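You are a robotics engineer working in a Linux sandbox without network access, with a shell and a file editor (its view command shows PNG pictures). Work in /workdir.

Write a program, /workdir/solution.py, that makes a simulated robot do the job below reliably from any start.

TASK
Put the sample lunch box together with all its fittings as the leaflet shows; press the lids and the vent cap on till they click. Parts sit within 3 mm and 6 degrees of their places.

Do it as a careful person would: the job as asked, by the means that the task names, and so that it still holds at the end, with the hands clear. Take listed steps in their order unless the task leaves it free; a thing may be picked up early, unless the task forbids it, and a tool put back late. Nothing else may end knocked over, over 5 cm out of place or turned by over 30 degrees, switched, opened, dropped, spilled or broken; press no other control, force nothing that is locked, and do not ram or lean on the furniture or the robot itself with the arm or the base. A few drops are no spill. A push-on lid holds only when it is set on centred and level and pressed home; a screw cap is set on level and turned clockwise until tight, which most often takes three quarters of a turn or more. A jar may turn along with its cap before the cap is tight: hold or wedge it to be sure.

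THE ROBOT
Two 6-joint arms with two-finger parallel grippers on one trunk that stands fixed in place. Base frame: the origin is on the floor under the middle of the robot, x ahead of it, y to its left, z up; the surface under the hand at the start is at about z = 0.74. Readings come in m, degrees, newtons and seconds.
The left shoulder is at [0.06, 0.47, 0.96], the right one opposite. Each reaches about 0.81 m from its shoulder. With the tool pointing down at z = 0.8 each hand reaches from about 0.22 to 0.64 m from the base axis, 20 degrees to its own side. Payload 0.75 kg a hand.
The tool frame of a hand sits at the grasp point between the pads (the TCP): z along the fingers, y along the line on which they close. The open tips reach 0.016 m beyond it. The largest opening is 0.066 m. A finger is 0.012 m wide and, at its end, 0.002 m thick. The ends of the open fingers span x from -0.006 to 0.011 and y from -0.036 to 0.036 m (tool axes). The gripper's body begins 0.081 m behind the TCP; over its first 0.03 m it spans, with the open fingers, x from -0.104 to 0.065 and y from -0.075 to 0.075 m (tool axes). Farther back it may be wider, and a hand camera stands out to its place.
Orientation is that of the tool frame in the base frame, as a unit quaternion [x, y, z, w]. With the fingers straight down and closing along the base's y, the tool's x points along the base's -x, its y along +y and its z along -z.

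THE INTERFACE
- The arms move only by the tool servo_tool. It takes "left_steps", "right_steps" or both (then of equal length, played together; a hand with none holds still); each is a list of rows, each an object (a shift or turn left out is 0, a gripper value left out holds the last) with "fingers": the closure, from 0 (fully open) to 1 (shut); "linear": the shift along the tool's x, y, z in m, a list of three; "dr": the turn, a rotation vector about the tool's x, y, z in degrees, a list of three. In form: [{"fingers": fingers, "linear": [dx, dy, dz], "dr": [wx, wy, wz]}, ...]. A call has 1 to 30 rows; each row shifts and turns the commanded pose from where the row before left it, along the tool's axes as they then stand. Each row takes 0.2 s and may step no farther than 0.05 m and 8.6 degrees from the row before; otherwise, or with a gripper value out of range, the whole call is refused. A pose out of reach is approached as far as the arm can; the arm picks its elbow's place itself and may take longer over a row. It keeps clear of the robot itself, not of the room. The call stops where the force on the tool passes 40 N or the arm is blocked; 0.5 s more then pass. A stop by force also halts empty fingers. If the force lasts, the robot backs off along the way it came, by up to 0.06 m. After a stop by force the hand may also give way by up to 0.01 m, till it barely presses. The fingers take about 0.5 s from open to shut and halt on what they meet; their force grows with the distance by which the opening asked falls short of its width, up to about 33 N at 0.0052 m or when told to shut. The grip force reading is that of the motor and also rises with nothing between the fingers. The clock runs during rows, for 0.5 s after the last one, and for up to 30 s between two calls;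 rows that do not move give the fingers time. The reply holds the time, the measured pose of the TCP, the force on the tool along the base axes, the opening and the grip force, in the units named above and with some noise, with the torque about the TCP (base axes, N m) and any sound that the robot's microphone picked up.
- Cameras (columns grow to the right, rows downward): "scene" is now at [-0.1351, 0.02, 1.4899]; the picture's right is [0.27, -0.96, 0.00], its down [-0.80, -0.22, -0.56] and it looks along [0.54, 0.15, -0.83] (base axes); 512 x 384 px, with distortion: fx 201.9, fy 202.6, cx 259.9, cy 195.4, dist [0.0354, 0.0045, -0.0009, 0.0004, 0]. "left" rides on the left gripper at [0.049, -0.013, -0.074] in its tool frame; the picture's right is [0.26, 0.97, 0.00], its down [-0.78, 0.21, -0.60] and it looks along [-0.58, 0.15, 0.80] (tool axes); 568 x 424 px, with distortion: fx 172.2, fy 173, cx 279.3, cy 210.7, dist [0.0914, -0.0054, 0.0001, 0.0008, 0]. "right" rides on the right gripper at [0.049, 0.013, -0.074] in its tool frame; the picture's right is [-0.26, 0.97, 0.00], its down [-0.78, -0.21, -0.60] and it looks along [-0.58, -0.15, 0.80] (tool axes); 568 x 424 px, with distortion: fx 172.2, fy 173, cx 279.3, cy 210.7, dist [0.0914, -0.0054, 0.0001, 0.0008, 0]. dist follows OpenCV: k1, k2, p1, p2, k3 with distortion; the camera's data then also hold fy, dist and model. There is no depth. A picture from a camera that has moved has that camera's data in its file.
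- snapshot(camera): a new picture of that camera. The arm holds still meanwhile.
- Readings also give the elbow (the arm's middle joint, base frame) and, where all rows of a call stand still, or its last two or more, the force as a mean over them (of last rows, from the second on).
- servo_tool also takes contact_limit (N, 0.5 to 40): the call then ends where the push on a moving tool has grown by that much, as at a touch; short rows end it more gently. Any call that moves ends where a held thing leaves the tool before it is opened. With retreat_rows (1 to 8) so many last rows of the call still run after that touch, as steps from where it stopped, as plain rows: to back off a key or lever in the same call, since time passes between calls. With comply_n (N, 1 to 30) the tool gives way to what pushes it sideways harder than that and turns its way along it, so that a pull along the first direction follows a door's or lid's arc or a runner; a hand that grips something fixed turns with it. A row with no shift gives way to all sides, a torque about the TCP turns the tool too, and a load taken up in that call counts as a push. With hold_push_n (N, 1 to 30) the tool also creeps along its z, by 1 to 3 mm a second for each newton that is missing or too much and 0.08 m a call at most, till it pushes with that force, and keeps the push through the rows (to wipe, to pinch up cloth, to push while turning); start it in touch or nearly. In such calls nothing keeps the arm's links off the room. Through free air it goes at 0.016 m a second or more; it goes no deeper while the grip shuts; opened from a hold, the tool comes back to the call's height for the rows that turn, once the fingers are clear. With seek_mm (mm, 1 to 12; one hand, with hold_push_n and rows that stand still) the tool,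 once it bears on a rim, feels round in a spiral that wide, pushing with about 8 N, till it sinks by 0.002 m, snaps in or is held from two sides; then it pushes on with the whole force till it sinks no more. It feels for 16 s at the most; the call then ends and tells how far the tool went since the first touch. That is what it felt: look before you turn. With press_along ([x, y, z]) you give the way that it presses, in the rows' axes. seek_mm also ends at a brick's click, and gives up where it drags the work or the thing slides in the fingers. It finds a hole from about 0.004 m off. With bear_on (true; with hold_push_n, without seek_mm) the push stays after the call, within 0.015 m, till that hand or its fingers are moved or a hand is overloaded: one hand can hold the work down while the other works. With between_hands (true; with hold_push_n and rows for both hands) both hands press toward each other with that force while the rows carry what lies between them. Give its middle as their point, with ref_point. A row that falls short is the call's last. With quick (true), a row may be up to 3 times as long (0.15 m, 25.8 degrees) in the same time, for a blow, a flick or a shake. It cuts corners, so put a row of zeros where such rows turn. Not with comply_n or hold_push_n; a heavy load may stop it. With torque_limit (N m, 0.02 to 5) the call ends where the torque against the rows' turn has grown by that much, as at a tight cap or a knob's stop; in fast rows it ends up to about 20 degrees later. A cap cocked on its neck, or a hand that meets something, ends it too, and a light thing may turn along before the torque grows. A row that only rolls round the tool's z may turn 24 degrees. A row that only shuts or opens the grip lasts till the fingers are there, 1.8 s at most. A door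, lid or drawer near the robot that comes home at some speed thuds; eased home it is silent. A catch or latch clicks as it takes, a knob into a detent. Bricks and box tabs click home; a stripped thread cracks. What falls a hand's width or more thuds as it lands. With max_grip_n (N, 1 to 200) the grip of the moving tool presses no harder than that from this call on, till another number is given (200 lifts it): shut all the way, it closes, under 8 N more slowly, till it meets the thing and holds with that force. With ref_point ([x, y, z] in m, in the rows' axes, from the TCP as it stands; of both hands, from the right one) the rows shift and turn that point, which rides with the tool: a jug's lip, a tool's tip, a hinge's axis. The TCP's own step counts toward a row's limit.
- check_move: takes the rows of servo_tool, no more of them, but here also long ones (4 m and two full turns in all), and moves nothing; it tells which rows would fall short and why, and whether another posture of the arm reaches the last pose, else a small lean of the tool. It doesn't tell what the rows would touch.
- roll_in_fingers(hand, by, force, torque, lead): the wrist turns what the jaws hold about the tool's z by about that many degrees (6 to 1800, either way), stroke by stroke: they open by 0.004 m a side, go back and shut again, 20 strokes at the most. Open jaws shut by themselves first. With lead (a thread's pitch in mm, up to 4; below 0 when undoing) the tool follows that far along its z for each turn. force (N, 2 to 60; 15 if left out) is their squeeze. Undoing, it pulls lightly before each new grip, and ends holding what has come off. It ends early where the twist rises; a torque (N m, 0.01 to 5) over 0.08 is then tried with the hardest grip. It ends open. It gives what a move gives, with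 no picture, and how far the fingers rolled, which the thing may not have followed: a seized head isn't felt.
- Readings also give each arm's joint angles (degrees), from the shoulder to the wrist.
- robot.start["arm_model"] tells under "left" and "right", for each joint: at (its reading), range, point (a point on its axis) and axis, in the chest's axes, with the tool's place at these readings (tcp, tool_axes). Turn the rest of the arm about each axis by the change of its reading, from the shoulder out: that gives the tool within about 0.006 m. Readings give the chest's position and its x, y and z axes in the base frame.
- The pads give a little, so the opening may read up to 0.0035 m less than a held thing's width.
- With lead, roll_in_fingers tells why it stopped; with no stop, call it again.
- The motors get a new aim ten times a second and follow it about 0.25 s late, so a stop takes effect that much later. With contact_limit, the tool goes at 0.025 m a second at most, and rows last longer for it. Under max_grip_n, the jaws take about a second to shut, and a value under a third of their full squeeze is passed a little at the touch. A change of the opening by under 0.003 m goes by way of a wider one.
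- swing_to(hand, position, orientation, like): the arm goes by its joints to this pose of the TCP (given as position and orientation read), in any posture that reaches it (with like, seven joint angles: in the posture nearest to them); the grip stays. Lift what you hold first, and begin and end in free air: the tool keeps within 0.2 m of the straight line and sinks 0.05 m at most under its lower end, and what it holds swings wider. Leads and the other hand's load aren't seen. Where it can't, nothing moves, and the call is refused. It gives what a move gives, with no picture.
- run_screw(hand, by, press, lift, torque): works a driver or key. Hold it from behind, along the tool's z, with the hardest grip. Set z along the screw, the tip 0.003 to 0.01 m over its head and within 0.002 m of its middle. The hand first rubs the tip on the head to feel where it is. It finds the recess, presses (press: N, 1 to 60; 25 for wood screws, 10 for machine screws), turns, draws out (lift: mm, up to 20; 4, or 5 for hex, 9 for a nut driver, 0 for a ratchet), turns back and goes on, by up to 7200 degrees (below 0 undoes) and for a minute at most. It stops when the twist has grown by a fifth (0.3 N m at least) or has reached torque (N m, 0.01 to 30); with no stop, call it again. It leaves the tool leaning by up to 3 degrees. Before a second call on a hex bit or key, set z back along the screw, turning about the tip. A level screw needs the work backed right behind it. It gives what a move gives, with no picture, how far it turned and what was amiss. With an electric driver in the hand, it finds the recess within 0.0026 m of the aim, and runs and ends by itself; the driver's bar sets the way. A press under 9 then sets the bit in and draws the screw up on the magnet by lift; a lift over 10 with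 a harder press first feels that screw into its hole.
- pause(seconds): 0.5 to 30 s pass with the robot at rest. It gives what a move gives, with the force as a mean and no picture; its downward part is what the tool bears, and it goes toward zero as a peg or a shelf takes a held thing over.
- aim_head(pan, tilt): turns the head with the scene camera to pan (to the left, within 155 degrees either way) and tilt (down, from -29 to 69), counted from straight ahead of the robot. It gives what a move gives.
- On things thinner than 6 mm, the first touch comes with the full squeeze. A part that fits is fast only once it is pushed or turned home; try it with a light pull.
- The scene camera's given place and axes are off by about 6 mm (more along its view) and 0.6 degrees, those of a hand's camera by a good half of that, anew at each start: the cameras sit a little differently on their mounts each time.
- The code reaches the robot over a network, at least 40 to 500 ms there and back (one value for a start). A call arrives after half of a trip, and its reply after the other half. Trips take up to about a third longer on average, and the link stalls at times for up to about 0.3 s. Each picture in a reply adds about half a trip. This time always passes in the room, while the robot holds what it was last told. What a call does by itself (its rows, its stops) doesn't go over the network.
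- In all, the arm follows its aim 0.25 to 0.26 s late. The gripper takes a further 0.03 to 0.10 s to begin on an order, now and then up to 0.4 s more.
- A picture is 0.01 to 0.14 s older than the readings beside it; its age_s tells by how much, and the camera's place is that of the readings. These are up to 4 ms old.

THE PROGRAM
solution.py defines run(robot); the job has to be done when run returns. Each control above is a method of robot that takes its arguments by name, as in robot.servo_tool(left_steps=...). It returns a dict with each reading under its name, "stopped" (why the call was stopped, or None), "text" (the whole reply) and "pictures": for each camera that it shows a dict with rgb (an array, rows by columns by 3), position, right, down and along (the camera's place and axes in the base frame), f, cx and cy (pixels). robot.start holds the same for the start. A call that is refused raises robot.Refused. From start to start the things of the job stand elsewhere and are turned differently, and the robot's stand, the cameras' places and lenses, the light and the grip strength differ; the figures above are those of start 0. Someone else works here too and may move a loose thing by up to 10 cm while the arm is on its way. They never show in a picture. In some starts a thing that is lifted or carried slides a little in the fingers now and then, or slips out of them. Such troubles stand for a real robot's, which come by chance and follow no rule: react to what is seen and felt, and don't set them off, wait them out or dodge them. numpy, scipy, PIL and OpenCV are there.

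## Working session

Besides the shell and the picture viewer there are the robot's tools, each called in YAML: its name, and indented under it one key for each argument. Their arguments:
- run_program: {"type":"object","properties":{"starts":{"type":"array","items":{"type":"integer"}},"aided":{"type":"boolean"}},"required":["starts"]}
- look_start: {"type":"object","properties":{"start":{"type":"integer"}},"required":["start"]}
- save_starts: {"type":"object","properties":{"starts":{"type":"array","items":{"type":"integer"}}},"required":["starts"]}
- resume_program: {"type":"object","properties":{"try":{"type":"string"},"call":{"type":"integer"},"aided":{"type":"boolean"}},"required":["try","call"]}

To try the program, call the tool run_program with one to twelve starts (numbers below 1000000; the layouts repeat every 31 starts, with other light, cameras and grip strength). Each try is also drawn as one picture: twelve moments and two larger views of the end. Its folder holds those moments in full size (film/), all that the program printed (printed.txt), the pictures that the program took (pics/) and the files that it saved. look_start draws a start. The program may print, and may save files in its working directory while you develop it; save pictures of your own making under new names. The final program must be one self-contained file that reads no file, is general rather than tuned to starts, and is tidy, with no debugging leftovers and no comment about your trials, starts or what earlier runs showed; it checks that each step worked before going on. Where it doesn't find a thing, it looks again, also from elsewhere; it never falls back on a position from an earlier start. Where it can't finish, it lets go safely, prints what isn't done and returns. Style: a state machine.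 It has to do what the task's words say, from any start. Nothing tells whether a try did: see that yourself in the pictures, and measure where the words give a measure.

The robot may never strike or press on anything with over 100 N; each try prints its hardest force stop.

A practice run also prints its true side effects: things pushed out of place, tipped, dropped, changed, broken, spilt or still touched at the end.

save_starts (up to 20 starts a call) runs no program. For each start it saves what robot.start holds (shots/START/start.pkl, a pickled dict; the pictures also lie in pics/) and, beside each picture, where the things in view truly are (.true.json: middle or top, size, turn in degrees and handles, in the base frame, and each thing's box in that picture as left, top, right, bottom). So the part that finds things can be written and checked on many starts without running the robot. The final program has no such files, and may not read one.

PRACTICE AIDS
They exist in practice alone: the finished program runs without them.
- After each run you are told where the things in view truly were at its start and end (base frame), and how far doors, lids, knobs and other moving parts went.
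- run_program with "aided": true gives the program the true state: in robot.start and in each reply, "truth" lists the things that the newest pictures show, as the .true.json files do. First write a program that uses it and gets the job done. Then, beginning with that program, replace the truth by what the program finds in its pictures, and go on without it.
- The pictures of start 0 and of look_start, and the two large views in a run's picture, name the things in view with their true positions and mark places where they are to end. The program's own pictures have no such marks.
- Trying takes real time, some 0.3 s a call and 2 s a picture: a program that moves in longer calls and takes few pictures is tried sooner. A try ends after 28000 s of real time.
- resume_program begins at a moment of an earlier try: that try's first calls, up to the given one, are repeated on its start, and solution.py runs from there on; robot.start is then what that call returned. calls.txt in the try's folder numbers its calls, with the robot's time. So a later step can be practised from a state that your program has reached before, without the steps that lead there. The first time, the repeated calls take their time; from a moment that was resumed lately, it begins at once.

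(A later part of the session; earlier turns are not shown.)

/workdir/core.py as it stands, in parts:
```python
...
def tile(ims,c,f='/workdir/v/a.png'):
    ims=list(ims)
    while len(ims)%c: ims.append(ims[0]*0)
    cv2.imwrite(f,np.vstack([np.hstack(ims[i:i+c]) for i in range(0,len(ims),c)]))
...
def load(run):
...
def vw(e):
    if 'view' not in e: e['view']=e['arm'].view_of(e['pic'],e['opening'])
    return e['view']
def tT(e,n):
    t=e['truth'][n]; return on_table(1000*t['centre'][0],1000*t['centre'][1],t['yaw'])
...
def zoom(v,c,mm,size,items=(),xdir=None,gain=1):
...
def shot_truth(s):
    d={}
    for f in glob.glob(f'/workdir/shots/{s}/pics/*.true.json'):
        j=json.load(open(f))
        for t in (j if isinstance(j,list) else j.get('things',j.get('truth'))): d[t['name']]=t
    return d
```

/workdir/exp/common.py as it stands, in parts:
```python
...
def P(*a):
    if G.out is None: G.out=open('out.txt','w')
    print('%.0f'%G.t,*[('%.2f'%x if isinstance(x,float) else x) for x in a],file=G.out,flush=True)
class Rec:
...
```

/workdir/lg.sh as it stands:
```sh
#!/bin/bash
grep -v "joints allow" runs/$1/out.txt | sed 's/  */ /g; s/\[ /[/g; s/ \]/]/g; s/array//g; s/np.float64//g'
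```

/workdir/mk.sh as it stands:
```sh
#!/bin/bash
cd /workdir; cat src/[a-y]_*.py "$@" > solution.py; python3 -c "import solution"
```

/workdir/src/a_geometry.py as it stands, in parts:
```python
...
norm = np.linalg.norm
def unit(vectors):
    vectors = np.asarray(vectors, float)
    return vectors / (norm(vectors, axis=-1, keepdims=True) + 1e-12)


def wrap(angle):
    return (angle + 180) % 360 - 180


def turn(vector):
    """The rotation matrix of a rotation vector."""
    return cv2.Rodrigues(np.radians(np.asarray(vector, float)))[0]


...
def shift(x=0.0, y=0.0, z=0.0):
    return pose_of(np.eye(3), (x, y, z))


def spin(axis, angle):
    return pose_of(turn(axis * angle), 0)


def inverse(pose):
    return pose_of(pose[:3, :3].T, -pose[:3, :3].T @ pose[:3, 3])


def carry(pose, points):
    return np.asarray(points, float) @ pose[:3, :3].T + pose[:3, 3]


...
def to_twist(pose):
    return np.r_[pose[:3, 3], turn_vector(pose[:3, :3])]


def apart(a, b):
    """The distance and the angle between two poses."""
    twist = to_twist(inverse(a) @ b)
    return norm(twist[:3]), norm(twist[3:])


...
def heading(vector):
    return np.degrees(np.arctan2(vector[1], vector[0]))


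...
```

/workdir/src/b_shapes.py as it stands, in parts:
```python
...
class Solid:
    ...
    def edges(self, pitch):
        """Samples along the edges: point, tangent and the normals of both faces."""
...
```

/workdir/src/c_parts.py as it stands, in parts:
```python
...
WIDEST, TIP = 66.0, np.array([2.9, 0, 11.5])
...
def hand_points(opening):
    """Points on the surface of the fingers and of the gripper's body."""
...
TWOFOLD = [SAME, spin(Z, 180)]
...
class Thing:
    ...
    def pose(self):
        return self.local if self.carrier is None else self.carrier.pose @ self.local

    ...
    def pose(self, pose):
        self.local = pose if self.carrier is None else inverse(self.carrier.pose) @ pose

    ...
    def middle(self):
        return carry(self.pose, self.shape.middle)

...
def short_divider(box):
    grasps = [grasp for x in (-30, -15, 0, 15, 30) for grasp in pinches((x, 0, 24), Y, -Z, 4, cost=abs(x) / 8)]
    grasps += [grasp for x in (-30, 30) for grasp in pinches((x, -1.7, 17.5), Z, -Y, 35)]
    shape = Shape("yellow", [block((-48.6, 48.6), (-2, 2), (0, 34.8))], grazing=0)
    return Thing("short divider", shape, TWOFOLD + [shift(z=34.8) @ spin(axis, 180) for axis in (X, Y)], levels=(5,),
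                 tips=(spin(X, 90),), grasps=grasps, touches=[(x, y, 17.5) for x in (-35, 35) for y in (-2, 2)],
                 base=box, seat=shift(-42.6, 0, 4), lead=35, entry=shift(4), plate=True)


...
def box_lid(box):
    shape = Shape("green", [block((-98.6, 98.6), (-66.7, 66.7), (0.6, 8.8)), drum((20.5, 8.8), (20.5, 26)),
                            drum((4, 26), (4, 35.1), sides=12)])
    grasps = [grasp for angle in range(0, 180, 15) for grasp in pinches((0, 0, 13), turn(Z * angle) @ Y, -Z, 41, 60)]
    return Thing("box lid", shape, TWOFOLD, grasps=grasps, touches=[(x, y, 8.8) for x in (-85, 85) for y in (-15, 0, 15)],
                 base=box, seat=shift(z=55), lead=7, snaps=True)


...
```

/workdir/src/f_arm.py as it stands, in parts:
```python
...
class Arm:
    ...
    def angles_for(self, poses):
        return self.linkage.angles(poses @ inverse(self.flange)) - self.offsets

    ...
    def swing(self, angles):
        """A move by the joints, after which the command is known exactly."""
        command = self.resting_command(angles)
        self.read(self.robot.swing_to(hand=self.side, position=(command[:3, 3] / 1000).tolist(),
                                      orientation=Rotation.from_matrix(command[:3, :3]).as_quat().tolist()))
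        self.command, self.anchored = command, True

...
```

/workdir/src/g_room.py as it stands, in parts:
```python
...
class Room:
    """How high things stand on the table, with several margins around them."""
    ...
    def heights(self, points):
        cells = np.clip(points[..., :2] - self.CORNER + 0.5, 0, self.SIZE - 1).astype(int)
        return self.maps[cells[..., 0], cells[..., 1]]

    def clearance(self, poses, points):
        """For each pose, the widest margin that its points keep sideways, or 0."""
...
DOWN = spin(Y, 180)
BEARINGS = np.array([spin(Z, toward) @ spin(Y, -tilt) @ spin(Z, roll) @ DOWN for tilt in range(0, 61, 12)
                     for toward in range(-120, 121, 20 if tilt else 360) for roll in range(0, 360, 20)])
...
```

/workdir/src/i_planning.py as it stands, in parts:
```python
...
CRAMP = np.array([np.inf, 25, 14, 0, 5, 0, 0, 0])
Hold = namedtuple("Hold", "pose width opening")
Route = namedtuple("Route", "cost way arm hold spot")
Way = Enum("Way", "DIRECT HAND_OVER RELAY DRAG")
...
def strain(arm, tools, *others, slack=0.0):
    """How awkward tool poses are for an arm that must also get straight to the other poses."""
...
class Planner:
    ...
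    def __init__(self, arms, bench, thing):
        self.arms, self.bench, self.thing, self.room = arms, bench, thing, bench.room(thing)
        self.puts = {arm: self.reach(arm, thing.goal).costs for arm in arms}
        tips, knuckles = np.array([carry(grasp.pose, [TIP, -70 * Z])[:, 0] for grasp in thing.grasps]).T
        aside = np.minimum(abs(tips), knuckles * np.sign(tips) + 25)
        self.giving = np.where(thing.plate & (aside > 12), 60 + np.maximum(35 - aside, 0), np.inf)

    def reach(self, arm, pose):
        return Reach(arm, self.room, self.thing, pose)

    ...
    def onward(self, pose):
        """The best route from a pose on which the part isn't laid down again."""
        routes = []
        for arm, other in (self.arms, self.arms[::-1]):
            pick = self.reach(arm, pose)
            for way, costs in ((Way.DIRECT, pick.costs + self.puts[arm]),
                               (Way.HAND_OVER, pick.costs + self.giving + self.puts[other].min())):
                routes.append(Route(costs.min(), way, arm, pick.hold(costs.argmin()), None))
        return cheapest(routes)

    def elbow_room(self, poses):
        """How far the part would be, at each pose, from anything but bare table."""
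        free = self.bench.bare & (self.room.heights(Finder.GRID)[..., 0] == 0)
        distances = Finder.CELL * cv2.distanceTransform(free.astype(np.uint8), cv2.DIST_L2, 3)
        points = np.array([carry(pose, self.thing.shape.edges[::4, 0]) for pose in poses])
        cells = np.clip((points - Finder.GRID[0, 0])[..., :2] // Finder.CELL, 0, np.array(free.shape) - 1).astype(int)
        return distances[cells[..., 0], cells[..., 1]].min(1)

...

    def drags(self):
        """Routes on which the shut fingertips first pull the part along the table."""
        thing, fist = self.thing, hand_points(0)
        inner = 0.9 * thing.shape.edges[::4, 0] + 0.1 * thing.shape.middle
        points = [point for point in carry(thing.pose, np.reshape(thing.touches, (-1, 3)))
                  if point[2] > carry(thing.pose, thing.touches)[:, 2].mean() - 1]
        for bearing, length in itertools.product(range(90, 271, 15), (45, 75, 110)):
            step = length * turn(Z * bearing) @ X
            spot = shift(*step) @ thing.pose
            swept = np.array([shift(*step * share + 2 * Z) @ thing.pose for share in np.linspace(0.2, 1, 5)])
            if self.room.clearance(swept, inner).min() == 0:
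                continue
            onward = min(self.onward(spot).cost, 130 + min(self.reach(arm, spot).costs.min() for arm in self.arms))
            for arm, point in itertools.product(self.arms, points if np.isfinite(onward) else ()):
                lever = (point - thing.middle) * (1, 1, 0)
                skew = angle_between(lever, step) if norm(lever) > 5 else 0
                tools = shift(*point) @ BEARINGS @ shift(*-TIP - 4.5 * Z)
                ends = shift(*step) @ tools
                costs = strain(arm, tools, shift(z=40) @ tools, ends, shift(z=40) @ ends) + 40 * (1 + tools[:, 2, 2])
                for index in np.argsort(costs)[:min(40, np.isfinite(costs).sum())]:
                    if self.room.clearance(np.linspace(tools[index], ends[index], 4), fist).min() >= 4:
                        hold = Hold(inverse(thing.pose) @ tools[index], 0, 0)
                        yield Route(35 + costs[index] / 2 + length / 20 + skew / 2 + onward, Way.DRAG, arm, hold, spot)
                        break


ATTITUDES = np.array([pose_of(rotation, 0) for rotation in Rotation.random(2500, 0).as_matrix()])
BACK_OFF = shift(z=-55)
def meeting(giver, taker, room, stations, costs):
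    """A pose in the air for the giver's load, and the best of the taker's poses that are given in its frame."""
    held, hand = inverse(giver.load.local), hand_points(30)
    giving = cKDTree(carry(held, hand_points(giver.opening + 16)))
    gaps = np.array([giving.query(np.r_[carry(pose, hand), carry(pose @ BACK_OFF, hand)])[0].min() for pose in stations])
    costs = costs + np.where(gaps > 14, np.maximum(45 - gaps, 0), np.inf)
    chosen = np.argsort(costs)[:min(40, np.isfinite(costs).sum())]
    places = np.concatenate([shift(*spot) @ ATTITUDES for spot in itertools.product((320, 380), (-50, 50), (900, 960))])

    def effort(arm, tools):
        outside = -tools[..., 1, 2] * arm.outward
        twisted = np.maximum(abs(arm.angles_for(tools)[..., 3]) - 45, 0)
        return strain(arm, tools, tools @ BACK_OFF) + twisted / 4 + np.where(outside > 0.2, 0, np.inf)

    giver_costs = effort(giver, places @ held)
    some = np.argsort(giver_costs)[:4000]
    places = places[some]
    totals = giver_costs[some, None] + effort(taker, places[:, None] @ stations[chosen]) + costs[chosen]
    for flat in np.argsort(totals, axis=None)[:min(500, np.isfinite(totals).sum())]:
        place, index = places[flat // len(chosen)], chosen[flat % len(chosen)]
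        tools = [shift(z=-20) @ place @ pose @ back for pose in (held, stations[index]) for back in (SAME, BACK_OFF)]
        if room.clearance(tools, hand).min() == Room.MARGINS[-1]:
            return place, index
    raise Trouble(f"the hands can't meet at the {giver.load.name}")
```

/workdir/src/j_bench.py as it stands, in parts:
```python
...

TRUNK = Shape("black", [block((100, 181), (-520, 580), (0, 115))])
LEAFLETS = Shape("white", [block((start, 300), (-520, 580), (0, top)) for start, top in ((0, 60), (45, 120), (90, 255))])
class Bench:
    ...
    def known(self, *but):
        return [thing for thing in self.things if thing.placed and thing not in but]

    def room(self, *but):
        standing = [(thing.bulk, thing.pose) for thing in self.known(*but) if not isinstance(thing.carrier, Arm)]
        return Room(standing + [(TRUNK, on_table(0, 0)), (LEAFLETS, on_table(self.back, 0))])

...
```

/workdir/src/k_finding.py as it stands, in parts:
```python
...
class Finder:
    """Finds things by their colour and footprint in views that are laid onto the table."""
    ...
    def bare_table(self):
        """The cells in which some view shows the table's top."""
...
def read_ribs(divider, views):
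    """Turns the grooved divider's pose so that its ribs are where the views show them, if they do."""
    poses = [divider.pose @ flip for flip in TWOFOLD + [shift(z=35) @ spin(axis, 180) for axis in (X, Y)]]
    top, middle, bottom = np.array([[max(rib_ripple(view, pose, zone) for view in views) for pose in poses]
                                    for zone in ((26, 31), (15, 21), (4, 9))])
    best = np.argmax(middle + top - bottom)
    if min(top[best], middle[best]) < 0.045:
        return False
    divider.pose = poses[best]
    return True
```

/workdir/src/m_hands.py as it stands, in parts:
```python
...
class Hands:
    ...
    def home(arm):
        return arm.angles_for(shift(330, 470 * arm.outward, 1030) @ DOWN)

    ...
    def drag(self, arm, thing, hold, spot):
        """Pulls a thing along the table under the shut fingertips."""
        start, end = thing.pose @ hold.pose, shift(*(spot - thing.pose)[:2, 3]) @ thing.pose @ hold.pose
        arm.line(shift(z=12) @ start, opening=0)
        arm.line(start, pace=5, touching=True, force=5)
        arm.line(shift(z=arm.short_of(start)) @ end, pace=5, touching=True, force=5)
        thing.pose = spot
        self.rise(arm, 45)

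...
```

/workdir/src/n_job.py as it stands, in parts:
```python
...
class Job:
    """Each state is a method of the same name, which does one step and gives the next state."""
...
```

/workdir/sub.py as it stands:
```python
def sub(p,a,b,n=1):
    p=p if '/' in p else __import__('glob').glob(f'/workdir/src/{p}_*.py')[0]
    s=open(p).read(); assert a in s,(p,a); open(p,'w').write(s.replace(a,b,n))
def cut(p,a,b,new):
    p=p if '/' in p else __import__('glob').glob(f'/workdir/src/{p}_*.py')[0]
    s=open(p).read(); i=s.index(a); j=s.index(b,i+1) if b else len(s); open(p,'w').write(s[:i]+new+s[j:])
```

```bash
            arm.tint = table_tint(views_of(shot for shot in shots if shot[0] is arm))
        box.local = None
        places = [place for _, place in Finder(bench, views_of(shots)).candidates(box, SAME, 3)]
        calibration = max((Calibration(self.arms, box, place, shots) for place in places), key=lambda c: c.support, default=None)
        if calibration is None or calibration.support < 1:
            raise Trouble("the box is not to be seen")
        calibration.apply(calibration.state)
        close_shots = []
        for arm, (forearm, roll, distance, opening) in itertools.product(self.arms, self.CALIBRATION):
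            angles, _ = viewpoint(arm, bench.room(), box.middle, distance, lambda angles, sights: (
                abs(angles[:, [3, 5]] - (forearm, roll)).sum(1) / 2 + 0.7 * angle_between(sights, -Z)
                + np.maximum(50 - angles[:, 2], 0)))
            self.hands.go(arm, angles, opening)
            close_shots.append((arm, arm.look().picture))
            calibration.learn(*close_shots[-1], arm.opening)
        box.pose = max((box.pose @ turned for turned in TWOFOLD), key=lambda pose: sum(
            Matcher(view, box.shape).refine(pose, pose, spread(1, 1, 1, 0.5, 0.5, 0.5)).support for view in views_of(close_shots)))
        finder = Finder(bench, views_of(shots))
        finder.find([bench.holder, bench.rack])
        finder.find(bench.parts)
        bench.bare = finder.bare_table()
        bench.back = max(carry(thing.pose, thing.shape.corners)[:, 0].max() for thing in bench.known()) + 15
        self.calibrated = True
        return State.CHOOSE

    def choose(self):
        """Takes up the first part that isn't fitted yet."""
        part = next((part for part in self.bench.parts if not part.fitted), None)
        if part is not self.part:
            self.part, self.setbacks = part, 0
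        if part is None:
            return State.FINISH
        if self.missing or part.local is None:
            return State.SEARCH
        return State.INSPECT if part is self.bench.grooved else State.PLAN

    def search(self):
        """Looks for a thing around where it was, then over the whole table."""
        bench, thing = self.bench, self.missing or self.part
        if thing.local is not None:
            middle = np.r_[thing.middle[:2], TABLE]
            views = [self.hands.view(middle, 230, -Z + 0.45 * side * Y + 0.2 * X) for side in (-1, 1)]
            found = Finder(bench, views, middle, 170).relocate(thing)
        if thing.local is None or not found:
            finder = Finder(bench, views_of(self.survey(60 * ((self.setbacks + 1) % 3 - 1))))
            if not finder.relocate(thing):
                raise Trouble(f"the {thing.name} is not to be found")
        self.missing = None
        return State.CHOOSE

    def inspect(self):
        """Looks closely how the grooved divider lies; ribs that don't show are underneath."""
        part = self.part
        along = unit(part.pose[:3, 0] * (1, 1, 0))
        views = [self.hands.view(part.middle, 140, *(-Z + 0.65 * (end * along + side * np.cross(Z, along)) for end in (-1, 1)))
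                 for side in (-1, 1)]
        if not Finder(self.bench, views, part.middle, 50).relocate(part):
            raise Lost(part)
        self.ribs_known = read_ribs(part, views)
        if not self.ribs_known and part.pose[2, 2] > 0.8:
            raise Trouble("the divider's ribs are not to be seen")
        if not self.ribs_known and part.pose[2, 1] > 0:
            part.pose = part.pose @ spin(Z, 180)
        return State.PLAN

    def plan(self):
        self.route = Planner(self.arms, self.bench, self.part).best()
        if np.isinf(self.route.cost):
            self.missing = self.part
            raise Trouble(f"the {self.part.name} is out of reach")
        self.arm = self.route.arm
        return State.APPROACH

    def approach(self):
        """Goes over the part and sees that it still lies as the plan has it."""
        arm, part, route = self.arm, self.part, self.route
        if part is self.bench.lid and route.way is Way.DIRECT:
            reach = Reach(arm, self.bench.room(part), part, part.goal, [Grasp(route.hold.pose, route.hold.width, 0)], 3)
            self.hands.go(arm, arm.angles_for(shift(z=25) @ part.goal @ reach.hold(0).pose), WIDEST)
            self.bench.require(arm.look(), self.bench.box, self.bench.box.doubt(4, 3))
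        planned = part.pose
        height = 45 if route.way is Way.DRAG else RISE
        self.hands.go(arm, arm.angles_for(shift(z=height) @ planned @ route.hold.pose), WIDEST)
        self.bench.require(arm.look(), part, part.doubt(5, 5))
        if max(apart(planned, part.pose)) > 9:
            raise Trouble(f"the {part.name} lies differently")
        return State.DRAG if route.way is Way.DRAG else State.PICK

    def drag(self):
        self.hands.drag(self.arm, self.part, self.route.hold, self.route.spot)
        self.missing, self.setbacks = self.part, self.setbacks + 1
        return State.SEARCH if self.setbacks < self.PATIENCE else State.FINISH

    def pick(self):
        self.hands.pick(self.arm, self.part, self.route.hold)
        return {Way.DIRECT: State.BRING, Way.HAND_OVER: State.HAND_OVER, Way.RELAY: State.LAY_DOWN}[self.route.way]

    def hand_over(self):
        if self.part is self.bench.grooved and not self.ribs_known:
            self.ribs_known = read_ribs(self.part, [self.hands.show_ribs(self.arm)])
            if not self.ribs_known:
                raise Trouble("the divider's ribs are not to be seen")
        self.arm = self.hands.hand_over(self.arm)
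        return State.BRING

    def lay_down(self):
        self.hands.lay_down(self.arm, self.route.spot)
        self.setbacks += 0.5
        return State.CHOOSE if self.setbacks < self.PATIENCE else State.FINISH

    def bring(self):
        self.hands.bring(self.arm)
        self.tries = 0
        return State.LOWER

    def lower(self):
        """Tries the seat; where the part is held up, it tries again a little to one side."""
        if self.tries == len(self.FEELING):
            raise Trouble(f"the {self.part.name} doesn't go into its place")
        self.tries += 1
        if not self.hands.lower(self.arm, shift(*self.FEELING[self.tries - 1])):
            return State.LOWER
        return State.PRESS if self.part.snaps else State.RELEASE

    def press(self):
        """Presses ever harder till the part clicks."""
        for force in (15, 22, 29, 35):
            if self.arm.clicks:
                break
            self.arm.push(force)
        return State.RELEASE if self.arm.clicks else State.LOWER

    def release(self):
        self.hands.let_go(self.arm, self.part.base)
        self.part.pose = self.part.goal
        self.hands.rise(self.arm)
        return State.CHECK

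    def check(self):
        """Sees whether the part sits in its seat."""
        bench, part = self.bench, self.part
        self.arm.grip(WIDEST)
        view = self.arm.look()
        if part is not bench.lid:
            bench.refit(view, bench.landmark, bench.box.doubt(4, 3))
        seen = bench.refit(view, part, (1.5, 1.5, 1.5, 2, 2, 2))
        distance, angle = apart(part.pose, part.goal)
        part.fitted = part.snaps or (seen and distance < 3 and angle < 6)
        if part.fitted and part is not bench.lid:
            part.pose = part.goal
        elif not part.fitted:
            raise Trouble(f"the {part.name} doesn't sit well") if seen else Lost(part)
        return State.CHOOSE

    def recover(self):
        """Gets the hands clear, lays down what they hold and starts the part anew."""
        if isinstance(self.trouble, Lost):
            self.missing = self.trouble.thing
        for arm in sorted(self.arms, key=lambda arm: arm.load is not None):
            self.hands.withdraw(arm)
        for arm in self.arms:
            if arm.load is not None:
                grasp = Grasp(inverse(arm.load.local), arm.hold.width, 0)
                self.arm, self.route = arm, cheapest(Planner(self.arms, self.bench, arm.load).relays([arm], [grasp]))
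                if np.isinf(self.route.cost):
                    raise Trouble(f"there is no room to lay the {arm.load.name} down")
                return State.LAY_DOWN
        if self.setbacks >= self.PATIENCE:
            return State.FINISH
        return State.CHOOSE if self.calibrated else State.CALIBRATE

    def finish(self):
        """Clears the hands and tells what is left undone."""
        for arm in self.arms:
            try:
                self.hands.park(arm)
            except (Trouble, self.robot.Refused) as trouble:
                print(f"The {arm.side} arm is not parked: {trouble}.")
        undone = [part.name for part in self.bench.parts if not part.fitted]
        print(f"Not fitted: {', '.join(undone)}, as {self.trouble}." if undone else "The lunch box is put together.")
        return State.END


def run(robot):
    Job(robot).run()
E
python3 - <<'E'
from sub import *
sub('a','from collections import namedtuple\n','from collections import namedtuple\nfrom enum import Enum\n')
sub('f','self.command = self.load = None','self.command = self.load = self.hold = None')
sub('f','def eased(','''def views_of(shots):
    return [arm.view_of(picture, WIDEST) for arm, picture in shots]


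def eased(''')
sub('h','''    def __init__(self, arms, box):
        self.arms, self.box, self.first_pose = arms, box, None''','''    def __init__(self, arms, box, place, shots):
        self.arms, self.box, self.first_pose = arms, box, place''')
sub('h','''        self.state = np.zeros(len(self.covariance))
''','''        self.state = np.zeros(len(self.covariance))
        self.apply(self.state)
        self.support = sum(self.learn(arm, picture, WIDEST) for arm, picture in shots)
''')
sub('h','''        if self.first_pose is not None:
            self.box''','''        self.box''')
cut('h','    def absorb_fingers',None,'''    def learn(self, arm, picture, opening):
        """Learns from the fingers and from the box in a picture; gives the support for the box."""
        unmasked = View(picture, arm.view_of(picture, opening).pose, arm.tint)
        self.absorb(arm, Matcher(unmasked, fingers_shape(opening)), lambda tool: tool, spread(0.1, 0.1, 0.15, 0.1, 0.1, 0.1))
        return self.absorb(arm, Matcher(arm.view_of(picture, opening), self.box.shape), lambda tool: self.box.pose,
                           spread(0.3, 0.3, 0.3, 0.15, 0.15, 0.1))
''')
sub('c','''    def grounded(''','''    def attitudes(self):
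        return [lie @ turned for lie in self.lies for turned in self.turns]

    def grounded(''')
sub('k','''        return found

''','''        return found

    def relocate(self, thing):
        """Finds one thing anew; False, with its pose as before, if it isn't in the views."""
        before = thing.carrier, thing.local
        self.find([thing])
        if thing.local is None:
            thing.carrier, thing.local = before
            return False
        return True

''')
sub('j','if thing.local is not None and thing not in but]','if thing.placed and thing not in but]')
sub('c','''    @property
    def pose(self):''','''    @property
    def placed(self):
        return self.local is not None and (not isinstance(self.carrier, Thing) or self.carrier.placed)

    @property
    def pose(self):''')
sub('m','''    def close_on(''','''    def withdraw(self, arm):
        """Takes a hand away from whatever it is near, and opens it if it has lost its load."""
        if arm.load is not None and not self.holds(arm):
            self.let_go(arm, self.other(arm) if self.other(arm).load is arm.load else None)
        if arm.load is None and apart(arm.pose, self.other(arm).pose)[0] < 130:
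            arm.line(arm.pose @ BACK_OFF)
        lowest = carry(arm.pose, self.hull(arm))[:, 2].min() - TABLE
        if lowest < RISE:
            self.rise(arm, RISE + 5 - lowest)

    def close_on(''')
sub('m','''        self.orient(arm, thing.goal)
        self.go''','''        self.orient(arm, thing.goal)
        arm.clicks = 0
        self.go''')
E
cat > exp/log.py <<'E'

for _s in State:
    if _s is State.END: continue
    def _mk(name):
        @wrapm(Job,name)
        def _(old,j):
            G.tag=name; P(name.upper(),*([j.part.name] if j.part and name in('plan','search') else []),*(['!!',j.trouble] if name=='recover' else []))
            try: r=old(j)
            except Trouble:
                if name=='check': result(j)
                raise
            if name=='plan': P('  route',j.route.way.name,j.arm.side,float(j.route.cost),'open',j.route.hold.opening,'at',carry(j.route.hold.pose,TIP),'tilt',float(angle_between((j.part.pose@j.route.hold.pose)[:3,2],-Z)),*([j.route.spot[:2,3]] if j.route.spot is not None else []))
            if name=='calibrate':
                for a in j.arms: P('  cal',a.side,a.offsets,a.flange[:3,3])
                for t in j.bench.things:
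                    tr=G.truth.get(NAMES.get(t.name,t.name))
                    if not t.placed: P('  !! MISSING',t.name)
                    elif tr and (norm(t.middle-1000*np.array(tr['centre']))>10 or t is j.bench.box): P('  off',t.name,t.middle-1000*np.array(tr['centre']),float(wrap(heading(t.pose[:3,0])-tr['yaw'])))
            if name=='check': result(j)
            return r
    _mk(_s.name.lower())
def result(j):
    if G.truth: P('RESULT',j.part.name,j.part.fitted,'tries',j.tries,*rel(j.part.name))
@wrapm(Arm,'push')
def _(old,a,f):
    z=a.pose[:3,3]; old(a,f); P('    push',f,a.pose[:3,3]-z,a.clicks)
@wrapm(Finder,'find')
def _(old,f,things):
    r=old(f,things)
    if len(things)==1:
        t=things[0]; tr=G.truth.get(NAMES.get(t.name,t.name))
        P('  find#%d'%(len(LOG)-1),t.name,np.array(sorted([100*s.merit for s in r])[::-1][:4]).round(),*(['err',t.middle-1000*np.array(tr['centre']),'up',t.pose[2,:3],'tilt',tr['tilt']] if tr and t.placed else []))
    return r
def run(robot):
    robot=Rec(robot); j=Job(robot); t0=time.process_time()
    try: j.run()
    except Exception: P(traceback.format_exc()); print('CRASH')
    P('cpu',time.process_time()-t0)
    save(robot,j.arms)
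E
python3 - <<'E'
from sub import *
cut('exp/common.py',"@wrapm(Bench,'refit')","@wrapm(Arm,'grip')",'''@wrapm(Bench,'fit')
def _(old,b,v,t,d):
    poses={x.name:x.pose for x in b.known()}; f=old(b,v,t,d); tr=G.fresh.get(NAMES.get(t.name,t.name))
    LOG[-1]['fits'].append(dict(name=t.name,guess=G.guess,cov=G.cov,pose=f.pose,support=f.support,poses=poses))
    dm=carry(f.pose,t.shape.middle)-carry(G.guess,t.shape.middle)
    P('  fit#%d'%(len(LOG)-1),t.name,{Hands.SLID:'loose',Hands.GRIPPED:'tight'}.get(d,''),float(f.support),f.count,'d',np.r_[dm,turn_vector(f.pose[:3,:3]@G.guess[:3,:3].T)],*(['err',carry(f.pose,t.shape.middle)-1000*np.array(tr['centre']),'tilt',tr['tilt']] if tr else []))
    return f
@wrapm(Arm,'line')
def _(old,a,*g,**k):
    z=a.pose[2,3]; old(a,*g,**k); P('    line dz %.0f miss'%(g[-1][2,3]-z),carry(a.pose,TIP)-carry(g[-1],TIP),'w %.1f'%a.opening)
''')
E
./mk.sh exp/common.py exp/log.py && cat > t.py <<'E'
from core import *
import multiprocessing as mp
def one(s):
    st=pickle.load(open(f'shots/{s}/start.pkl','rb')); r=types.SimpleNamespace(start=st); arms=[Arm(r,'left'),Arm(r,'right')]; T=shot_truth(s); B=Bench(); H=Hands(arms,B); t0=time.time()
    def TT(n): t=T[NAMES.get(n,n)]; return on_table(1000*t['centre'][0],1000*t['centre'][1],t['yaw'])
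    for t in B.things:
        if t is B.rack: t.pose=on_table(*TT('two numeral')[:2,3]+(80,-28)) if 'two numeral' in T else None
        elif NAMES[t.name] in T: t.pose=TT(t.name)
    g=B.grooved; z=T[g.name]['centre'][2]; g.pose=g.pose@(g.lies[3] if z<.752 else shift(z=5*(z>.76)))
    if B.parts[1].placed: B.parts[1].pose=B.parts[1].pose@shift(z=5)
    B.back=max(carry(t.pose,t.shape.corners)[:,0].max() for t in B.known())+15; B.bare=(Finder.GRID[...,0]>B.box.pose[0,3]-205)&(abs(Finder.GRID[...,1]-50)<330)
    o=f'{s}: '
    for p in B.parts:
        if p.placed:
            for k in range(3):
                r=Planner(arms,B,p).best()
                if r.way!=Way.DIRECT or r.cost>40 or k: o+=f'{p.name} {r.way and r.way.name[:4]} {r.arm and r.arm.side[0]} {r.cost:.0f}'+(f' {(r.spot-p.pose)[:2,3].round()}' if r.way==Way.DRAG else '')+'; '
                if r.spot is None: break
                p.pose=r.spot
            if r.way==Way.HAND_OVER:
                a=r.arm; b=H.other(a); a.load=p; p.carrier=a; a.opening=r.hold.width
                for flip in (SAME,shift(z=35)@spin(Y,180)):
                    p.local=inverse(r.hold.pose)@flip; R=Reach(b,B.room(),p,p.goal); I=np.flatnonzero(np.isfinite(R.costs))
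                    try: pl,i=meeting(a,b,B.room(),np.array([R.hold(i).pose for i in I]),R.costs[I]); o+='r4 %d %d; '%(a.angles_for(pl@inverse(p.local))[3],b.angles_for(pl@R.hold(I[i]).pose)[3])
                    except Trouble: o+='NOMEET; '
                a.load=None
        p.ride(p.base,p.goal) if p.base.placed else None
    return o+'%.0fs'%(time.time()-t0)
cv2.setNumThreads(1)
with mp.Pool(2) as p:
    for o in p.imap(one,list(map(int,sys.argv[1:])) or range(31)): print(o.replace('grooved divider','gd'))
E
OMP_NUM_THREADS=1 python3 t.py
```

```text
0: gd HAND l 64; r4 -48 -37; NOMEET; box lid DRAG l 51 [  0. 110.]; box lid DIRE l 5; 3s
1: gd RELA l 91; gd HAND r 61; r4 33 -45; r4 39 -44; purple pot lid RELA r 50; purple pot lid DIRE l 15; fork RELA r 46; fork DIRE l 15; 9s
2: gd HAND l 62; r4 -48 -37; NOMEET; box lid DRAG l 51 [-19.  72.]; box lid DIRE l 6; 6s
3: gd HAND l 67; NOMEET; r4 -48 -26; 2s
4: gd RELA l 102; gd HAND r 62; NOMEET; r4 39 -44; orange pot RELA r 61; orange pot DIRE l 31; orange pot lid RELA r 53; orange pot lid DIRE l 19; purple pot lid RELA r 50; purple pot lid DIRE l 20; box lid DRAG l 55 [  0. 110.]; box lid DIRE l 8; 12s
5: gd HAND l 62; r4 -46 -44; r4 -45 43; 2s
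6: gd DIRE l inf; 1s
7: gd HAND l 64; NOMEET; r4 -48 -37; box lid DRAG l 51 [  0. 110.]; box lid DIRE l 5; 2s
8: gd HAND l 61; r4 -44 -42; r4 44 42; spoon DIRE r 42; 2s
9: gd HAND r 62; r4 44 43; r4 -39 -45; orange pot lid DIRE l 44; purple pot lid RELA r 52; purple pot lid DIRE l 16; 6s
10: gd HAND l 62; r4 41 42; r4 -48 -37; spoon DIRE l 53; 2s
11: purple pot lid RELA r 50; purple pot lid DIRE l 14; 6s
12: gd HAND l 67; r4 -35 -45; NOMEET; box lid DIRE l 72; 3s
13: gd RELA l 94; gd HAND r 62; r4 33 -43; r4 39 -44; purple pot RELA r 52; purple pot DIRE l 9; orange pot lid RELA r 46; orange pot lid DIRE l 16; purple pot lid RELA r 53; purple pot lid DIRE l 17; box lid DIRE l 46; 12s
14: gd DRAG l 124 [  0. 110.]; gd HAND l 67; r4 -46 -43; NOMEET; box lid DRAG l 51 [  0. 110.]; box lid DIRE l 5; 3s
15: gd HAND l 61; r4 40 42; r4 -48 -37; 3s
16: gd HAND l 65; NOMEET; r4 -48 -37; box lid DRAG r 54 [ -28. -106.]; box lid DIRE r 6; 3s
17: gd DIRE l inf; orange pot lid RELA r 51; orange pot lid DIRE l 14; fork RELA r 48; fork DIRE l 16; 7s
18: gd RELA l 91; gd HAND r 61; r4 39 -44; r4 32 -44; orange pot DIRE l 49; purple pot lid RELA r 61; purple pot lid DIRE l 16; 6s
19: orange pot lid DIRE l inf; 3s
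20: gd HAND l 66; NOMEET; r4 -48 -26; orange pot RELA r 55; orange pot DIRE r 18; 4s
21: gd DIRE l inf; spoon DIRE l 41; 2s
22: 1s
23: 2s
24: gd RELA l 92; gd HAND r 62; r4 39 -44; r4 33 -43; orange pot RELA r 49; orange pot DIRE l 16; purple pot DIRE l 53; orange pot lid RELA r 46; orange pot lid DIRE l 15; purple pot lid RELA r 59; purple pot lid DIRE l 18; fork DIRE l 42; box lid DRAG l 56 [  0. 110.]; box lid DIRE l 9; 14s
25: box lid DRAG l 51 [  0. 110.]; box lid DIRE l 5; 2s
26: 1s
27: gd HAND l 70; NOMEET; r4 -48 -26; 1s
28: gd HAND l 64; NOMEET; r4 -48 -37; box lid DRAG l 51 [  0. 110.]; box lid DIRE l 5; 2s
29: gd DRAG l 106 [   0. -110.]; gd HAND r 63; r4 34 -42; r4 43 -45; purple pot RELA r 40; purple pot DIRE l 9; orange pot lid RELA r 48; orange pot lid DIRE l 16; box lid DIRE l 57; 10s
30: 1s
```

```bash
cd /workdir && cat > t2.py <<'E'
from core import *
L=load('013_start6'); E=[e for e in L if e['tag']=='ribs']
b=tT(E[0],'grooved divider')
tile([zoom(vw(E[i]),b[:3,3],260,(450,320),xdir=-Y) for i in (0,3)],2)
T=shot_truth(19)
for n,t in T.items(): 
    if t['centre'][1]<.2 and t['centre'][1]>-.3: print(n,t['centre'],end='; ')
E
python3 t2.py; grep -h "short by\|itself" runs/01[0-6]*/out.txt | cut -c1-330 | sort | uniq | head -5
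```

```text
sample lunch box [0.48, 0.16, 0.771]; orange sauce pot [0.456, 0.029, 0.754]; purple sauce pot [0.37, -0.042, 0.754]; thick spoon [0.334, 0.18, 0.746]; thick fork [0.387, 0.181, 0.746]; orange pot lid [0.62, -0.112, 0.746]; purple pot lid [0.544, -0.011, 0.746]; lunch box lid [0.62, 0.16, 0.757]; vent cap [0.32, 0.076, 0.748]; two numeral [0.385, -0.167, 0.78]; seven numeral [0.385, -0.223, 0.78]; yuan sign [0.465, -0.167, 0.78]; 258    TEXT right hand out of reach, approached as far as the arm can: row 6 (row 6: joint 6 at its end (1 is at the shoulder); short by 0.007 m and 2.0 degrees)
332    TEXT right hand out of reach, approached as far as the arm can: row 6 (row 6: joint 6 at its end (1 is at the shoulder); short by 0.005 m and 1.0 degrees)
403    TEXT left hand out of reach, approached as far as the arm can: row 5 (row 5: joint 2 at its end (1 is at the shoulder); short by 0.008 m and 1.0 degrees)
486    TEXT left hand out of reach, approached as far as the arm can: row 1 (row 1: joint 2 at its end (1 is at the shoulder); short by 0.008 m and 0.0 degrees)
490    TEXT left hand out of reach, approached as far as the arm can: row 5 (row 5: joint 5 at its end (1 is at the shoulder); short by 0.008 m and 0.0 degrees)
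```

View /workdir/v/a.png

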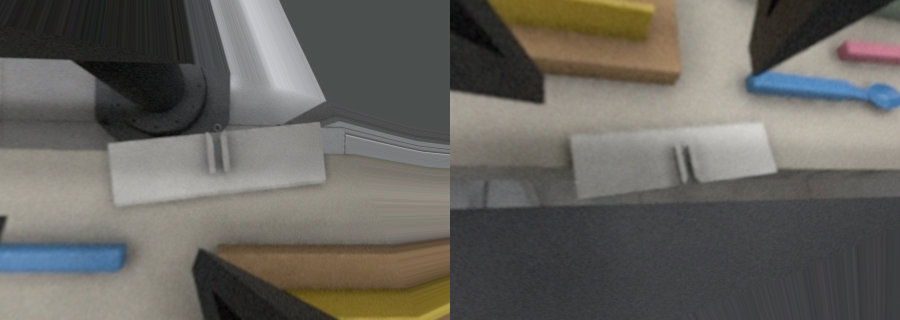

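```bash
cd /workdir && grep -l "check_move" runs/*/solution.py | head; for f in $(grep -l "check_move" runs/*/solution.py | tail -2); do d=$(dirname $f); echo $d; cat $d/printed.txt $d/out.txt 2>/dev/null | cut -c1-200 | head -30; done
```

```text
runs/007_start3/solution.py
runs/012_start4/solution.py
runs/007_start3
{'stopped': None, 'text': 'every row is in reach', 'every row is in reach': '', 'truth': [{'name': 'sample lunch box', 'centre': [0.43, 0.06, 0.771], 'size': [0.19, 0.126, 0.062], 'yaw': -90.0, 'tilt'
left hand would fall short: row 1 (row 1: joint 2 at its end (1 is at the shoulder); short by 0.162 m and 0.0 degrees; no clear posture reaches the last pose from here)
rque: [-0.01, 0.15, 0.05]
right_grip_width: 0.066
right_grip_force: 0.0
right_joint angles: [50.1, 7.6, 0.0, 75.6, 0.1, 97.9, 49.9]
right_elbow: [0.123, -0.3941, 1.249]
chest position: [-0.0001, -0.0, 0.9599]
chest axes: [[1.0, 0.0, 0.0], [0.0, 1.0, 0.0], [0.0, 0.0, 1.0]]
head pan, tilt: [1.5, 55.6]
runs/012_start4
67 (230, -200, 760, 0, 0) [ 57.82  21.5  127.69  -0.    30.8   57.82] right hand would fall short: row 1 (row 1: the arm would meet the robot's body; short by 0.006 m and 0.0 degrees; no clear posture
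67 (230, -200, 760, 0, 30) [ 75.46  22.94 136.13 -68.35  31.38 138.39] right hand would fall short: row 1 (row 1: the arm would meet the robot's body; short by 0.038 m and 7.0 degrees; no clear postur
67 (230, -200, 780, 0, 45) [ 83.94  24.93 137.4  -78.46  45.86 155.12] right hand would fall short: row 1 (row 1: the arm would meet the robot's body; short by 0.037 m and 11.0 degrees; no clear postu
67 (230, -200, 760, 170, 0) [  57.82   21.5   127.69    0.     30.8  -112.18] every row is in reach
68 (200, -100, 760, 90, 0) [ 69.29  30.23 109.71   0.    40.06 -20.71] right hand would fall short: row 1 (row 1: the arm would meet the robot's body; short by 0.067 m and 29.0 degrees; no clear postu
68 (170, -100, 760, 0, 0) [ 73.46  29.07 112.09  -0.    38.84  73.46] right hand would fall short: row 1 (row 1: the arm would meet the robot's body; short by 0.052 m and 0.0 degrees; no clear posture
68 (230, -320, 760, 0, 0) [ 41.44  12.21 147.3   -0.    20.49  41.44] right hand would fall short: row 1 (row 1: the arm would meet the robot's body; short by 0.01 m and 0.0 degrees; no clear posture 
69 (260, -320, 760, 0, 20) [ 48.74  13.18 152.7  -87.69  14.91 134.58] right hand would fall short: row 1 (row 1: the arm would meet the robot's body; short by 0.024 m and 2.0 degrees; no clear postur
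69 (260, -100, 830, 0, 40) [ 79.06  24.54 114.14 -56.72  49.02 120.82] every row is in reach
69 (658, -470, 760, 0, 0) [ 0.   69.59 29.85  0.   80.56  0.  ] every row is in reach
69 (662, -470, 760, 0, 0) [ 0.   72.3  24.38  0.   83.32  0.  ] right hand would fall short: row 1 (row 1: joint 2 at its end (1 is at the shoulder); short by 0.004 m and 0.0 degrees; no clear posture
79 [ 0.16  0.42 -0.04 -0.97  0.23  0.71] .238]
left joints allow a turn about the tool's z of: [70.0, -280.0]
chest position: [0.0001, -0.0, 0.9601]
chest axes: [[1.0, 0.0, 0.0], [0.0, 1.0, 0.0], [0.0, 0.0, 1.0]]
head pan, tilt: [-2.7, 59.1]
85 [ 0.07  0.21 -0.32 -0.04  0.1  -0.03] 238]
left joints allow a turn about the tool's z of: [220.0, -120.0]
chest position: [0.0001, -0.0, 0.9601]
chest axes: [[1.0, 0.0, 0.0], [0.0, 1.0, 0.0], [0.0, 0.0, 1.0]]
head pan, tilt: [-2.7, 59.1]
89 [ 0.02 -0.09  0.04  0.09  0.16 -0.02] .238]
left joints allow a turn about the tool's z of: [310.0, -30.0]
chest position: [0.0001, -0.0, 0.9601]
chest axes: [[1.0, 0.0, 0.0], [0.0, 1.0, 0.0], [0.0, 0.0, 1.0]]
head pan, tilt: [-2.7, 59.1]
94 [ 0.    0.13  0.07 -0.22 -0.16  0.18] 238]
left joints allow a turn about the tool's z of: [130.0, -210.0]
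chest position: [0.0001, -0.0, 0.9601]
chest axes: [[1.0, 0.0, 0.0], [0.0, 1.0, 0.0], [0.0, 0.0, 1.0]]
```

```bash
cd /workdir && cat > exp/t6.py <<'E'
def run(robot):
    robot=Rec(robot); j=Job(robot); a=j.arms[0]
    for b in j.arms: b.swing(j.hands.home(b))
    for roll,tilt in ((90,0),(90,30),(90,-30),(90,50),(60,0),(-90,0)):
        R=spin(X,-tilt)@spin(Z,roll)@DOWN
        try: a.swing(a.angles_for(shift(300,130,900)@R))
        except Exception as e: P(roll,tilt,str(e)[:80]); continue
        out=[]
        for z in (730,745,756,770,785,800,830):
            lo,hi=150,300
            for k in range(7):
                x=(lo+hi)/2; g=shift(x,130,z)@R; m=shift(300,130,z)@R
                rows=[{'linear':(to_twist(inverse(p)@q)[:3]/1000).tolist(),'dr':to_twist(inverse(p)@q)[3:].tolist()} for p,q in((a.command,m),(m,g))]
                if 'every row' in robot.r.check_move(left_steps=rows)['text']: hi=x
                else: lo=x
            out.append(round(hi))
        P(roll,tilt,out)
E
./mk.sh exp/common.py exp/t6.py
```

```text
(no output)
```

run_program:
  starts: [6]
  aided: true

```text
start 6: the program ran to its end; ended at 74 s after 302 calls; force stops 0; side effects: none; picture: runs/017_start6/film.png
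truly, at the start (base frame, m): sample lunch box middle [0.418, 0.033, 0.771], turned -88.0 degrees; grooved divider middle [0.222, 0.18, 0.744], turned -83.0 degrees; short divider middle [0.288, 0.25, 0.762], turned -90.0 degrees; orange sauce pot middle [0.336, -0.143, 0.754], turned -75.0 degrees; purple sauce pot middle [0.501, -0.17, 0.754], turned 141.0 degrees; cutlery rest middle [0.526, 0.29, 0.744], turned 122.0 degrees; thick spoon middle [0.273, 0.06, 0.746], turned -90.0 degrees; thick fork middle [0.315, -0.03, 0.746], turned -86.0 degrees; orange pot lid middle [0.536, -0.072, 0.746], turned 2.0 degrees; purple pot lid middle [0.249, -0.062, 0.746], turned 6.0 degrees; lunch box lid middle [0.567, 0.083, 0.757], turned -90.0 degrees; vent cap middle [0.277, -0.144, 0.748], turned 74.0 degrees; two numeral middle [0.335, -0.267, 0.78], turned -90.0 degrees; yuan sign middle [0.415, -0.267, 0.78], turned -90.0 degrees; seven numeral middle [0.335, -0.323, 0.78], turned -90.0 degrees; nine numeral middle [0.415, -0.323, 0.78], turned -90.0 degrees
truly, at the end (base frame, m): sample lunch box middle [0.418, 0.033, 0.771], turned -88.0 degrees; grooved divider middle [0.222, 0.18, 0.744], turned -83.0 degrees; short divider middle [0.288, 0.25, 0.762], turned -90.0 degrees; orange sauce pot middle [0.336, -0.143, 0.754], turned -75.0 degrees; purple sauce pot middle [0.501, -0.17, 0.754], turned 141.0 degrees; cutlery rest middle [0.526, 0.29, 0.744], turned 122.0 degrees; thick spoon middle [0.273, 0.06, 0.746], turned -90.0 degrees; thick fork middle [0.315, -0.03, 0.746], turned -86.0 degrees; orange pot lid middle [0.536, -0.072, 0.746], turned 2.0 degrees; purple pot lid middle [0.249, -0.062, 0.746], turned 6.0 degrees; lunch box lid middle [0.567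, 0.083, 0.757], turned -90.0 degrees; vent cap middle [0.277, -0.144, 0.748], turned 74.0 degrees; divider holder middle [0.31, 0.25, 0.748], turned -90.0 degrees; numeral rail middle [0.3, -0.51, 0.758], turned -90.0 degrees; seven numeral middle [0.335, -0.323, 0.78], turned -90.0 degrees; price stand base middle [0.425, -0.51, 0.751], turned -90.0 degrees
```

```bash
cd /workdir && ./lg.sh 017_start6
```

```text
7 90 0 [252, 252, 252, 236, 234, 232, 219]
18 90 30 [252, 252, 252, 252, 236, 234, 223]
29 90 -30 [252, 252, 252, 252, 236, 234, 223]
41 90 50 [252, 252, 252, 252, 252, 251, 231]
52 60 0 [248, 248, 248, 240, 240, 233, 219]
64 -90 0 [252, 252, 252, 236, 234, 232, 219]
```

```bash
cd /workdir && python3 - <<'E'
from sub import *
cut('i','    def drags(self):','ATTITUDES =','''    def trailing(self, point, step):
        """Where the part ends when it is pulled by one of its points."""
        lever = (point - self.thing.middle) * (1, 1, 0)
        skew = wrap(heading(lever) - heading(step))
        tow = norm(lever) + self.thing.shape.radius ** 2 / (3 * norm(lever) + 1e-6)
        left = 2 * np.degrees(np.arctan(np.tan(np.radians(skew / 2)) * np.exp(-norm(step) / tow)))
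        return shift(*point + step) @ spin(Z, left - skew) @ shift(*-point) @ self.thing.pose

    def pulls(self):
        """Pulls that bring the part within reach: their cost, the point, its step and the part's last pose."""
        thing, firm = self.thing, self.bench.room(*self.bench.parts)
        inner = 0.9 * thing.shape.edges[::4, 0] + 0.1 * thing.shape.middle
        points = carry(thing.pose, np.reshape(thing.touches, (-1, 3)))
        for point, bearing, length in itertools.product(points, range(0, 360, 15), (45, 75, 110)):
            step, lever = length * turn(Z * bearing) @ X, point - thing.middle
            swept = np.array([shift(z=2) @ self.trailing(point, share * step) for share in np.linspace(0.2, 1, 5)])
            spot, middles = self.trailing(point, step), swept[:, 0] @ np.r_[thing.shape.middle, 1]
            if (point[2] < points[:, 2].mean() - 1 or lever @ unit(step) < -5 or firm.clearance(swept, inner).min() == 0
                    or middles.min() < min(thing.middle[0], 310)):
                continue
            onward = min(self.onward(spot).cost, 130 + min(self.reach(arm, spot).costs.min() for arm in self.arms))
            bumps = (self.room.clearance(swept, inner) == 0).sum() + 2 * (self.elbow_room([spot])[0] == 0)
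            if np.isfinite(onward):
                yield onward + 12 * bumps + length / 20 + apart(spot, thing.pose)[1] / 2, point, step, spot

    def drags(self):
        """Routes on which the shut fingertips first pull the part along the table."""
        fist = hand_points(0)
        for (cost, point, step, spot), arm in itertools.product(self.pulls(), self.arms):
            tools = shift(*point) @ BEARINGS @ shift(*-TIP - 4.5 * Z)
            ends = spot @ inverse(self.thing.pose) @ tools
            costs = strain(arm, tools, shift(z=45) @ tools, ends, shift(z=45) @ ends) + 40 * (1 + tools[:, 2, 2])
            for poses in (tools, ends, shift(*step / 2) @ tools):
                fine = np.isfinite(costs)
                costs[fine] += 2 * CRAMP[self.room.clearance(shift(z=2) @ poses[fine], fist)]
            hold = Hold(inverse(self.thing.pose) @ tools[costs.argmin()], 0, 0)
            yield Route(45 + cost + costs.min() / 2, Way.DRAG, arm, hold, spot)


''')
sub('m','shift(*(spot - thing.pose)[:2, 3]) @ thing.pose @ hold.pose','spot @ hold.pose')
sub('c','for x in (-85, 85) for y in (-15, 0, 15)]','for x, y in ((-85, 0), (85, 0))]')
sub('c','[(x, y, 8.8) for x, y in ((-85, 0), (85, 0))]','[(-85, 0, 8.8), (85, 0, 8.8)]')
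sub('j','(100, 181)','(100, 178)')
sub('n','bench.bare = finder.bare_table()','bench.bare = finder.bare_table() | (Room([(part.shape, part.pose) for part in bench.known()]).heights(Finder.GRID)[..., -1] > 0)')
sub('i','chosen = np.argsort(costs)[:min(40, np.isfinite(costs).sum())]','chosen = np.argsort(costs)[:min(140, np.isfinite(costs).sum())]')
sub('i','some = np.argsort(giver_costs)[:4000]','some = np.argsort(giver_costs)[:2500]')
sub('i','np.where(outside > 0.2, 0, np.inf)','np.where(outside > -0.1, 30 * np.maximum(0.4 - outside, 0), np.inf)')
E
OMP_NUM_THREADS=1 python3 t.py 0 3 4 6 12 14 17 19 21 27 29
```

```text
0: gd HAND l 64; r4 -48 7; NOMEET; box lid DRAG l 61 [  0. 110.]; box lid DIRE l 5; 3s
3: gd HAND l 67; NOMEET; r4 -48 -26; 2s
4: gd RELA l 102; gd HAND r 62; NOMEET; r4 39 -44; orange pot RELA r 61; orange pot DIRE l 31; orange pot lid RELA r 53; orange pot lid DIRE l 19; purple pot lid RELA r 50; purple pot lid DIRE l 20; box lid DRAG l 65 [  0. 110.]; box lid DIRE l 8; 12s
6: gd DRAG l 145 [ 34. 107.]; gd HAND l 79; r4 -39 38; r4 45 47; 6s
12: gd HAND l 67; r4 -45 -15; NOMEET; box lid DIRE l 72; 4s
14: gd DRAG l 125 [-28. -26.]; gd HAND l 70; r4 45 47; r4 -39 38; box lid DRAG l 61 [  0. 110.]; box lid DIRE l 5; 6s
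17: gd DRAG l 123 [ 21. -73.]; gd HAND r 63; r4 44 -42; r4 -32 -47; orange pot lid RELA r 51; orange pot lid DIRE l 14; fork RELA r 48; fork DIRE l 16; 14s
19: orange pot lid DRAG r 96 [-106.   28.]; orange pot lid DIRE l 31; 5s
21: gd DRAG l 132 [ 36. 106.]; gd HAND l 68; NOMEET; r4 -18 48; 5s
27: gd HAND l 70; NOMEET; r4 -48 29; 1s
29: gd DRAG l 139 [  3. -76.]; gd HAND r 65; r4 30 -41; r4 46 -45; purple pot RELA r 40; purple pot DIRE l 9; orange pot lid RELA r 48; orange pot lid DIRE l 16; box lid DIRE l 57; 9s
```

```bash
cd /workdir && python3 - <<'E'
from sub import *
cut('i','        tips, knuckles =','    def reach(','''        fingers = np.array([carry(grasp.pose, [TIP, -30 * Z])[:, 0] for grasp in thing.grasps])
        spacing = fingers.min(1)[:, None] - fingers.max(1)
        spacing = np.maximum(spacing, spacing.T)
        self.passing = np.where(thing.plate & (spacing > 50), 60 + np.maximum(72 - spacing, 0), np.inf)

''')
sub('i','pick.costs + self.giving + self.puts[other].min()','pick.costs + (self.passing + self.puts[other]).min(1)')
sub('c','ROUND =','FLIPS = TWOFOLD + [shift(z=34.9) @ spin(axis, 180) for axis in (X, Y)]\nROUND =')
sub('c','TWOFOLD + [shift(z=34.8) @ spin(axis, 180) for axis in (X, Y)], levels','FLIPS, levels')
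sub('k','TWOFOLD + [shift(z=35) @ spin(axis, 180) for axis in (X, Y)]]','FLIPS]')
sub('n','''        part = self.part
        along =''','''        part, before = self.part, self.part.pose
        along =''')
sub('n','''        if not self.ribs_known and part.pose[2, 1] > 0:
            part.pose = part.pose @ spin(Z, 180)
''','''        if not self.ribs_known:
            part.pose = min(part.pose @ FLIPS, key=lambda pose: 3 * pose[2, 1] - pose[:3, 0] @ before[:3, 0])
''')
E
OMP_NUM_THREADS=1 python3 t.py 0 3 4 21; ./mk.sh exp/common.py exp/log.py
```

```text
0: gd HAND l 68; r4 -48 7; NOMEET; box lid DRAG l 61 [  0. 110.]; box lid DIRE l 5; 3s
3: gd HAND l 81; r4 -50 42; NOMEET; 2s
4: gd RELA l 106; gd HAND r 67; r4 39 -44; NOMEET; orange pot RELA r 61; orange pot DIRE l 31; orange pot lid RELA r 53; orange pot lid DIRE l 19; purple pot lid RELA r 50; purple pot lid DIRE l 20; box lid DRAG l 65 [  0. 110.]; box lid DIRE l 8; 14s
21: gd DRAG l 156 [ 19. -40.]; gd HAND r 76; r4 9 -45; r4 41 -45; 6s
```

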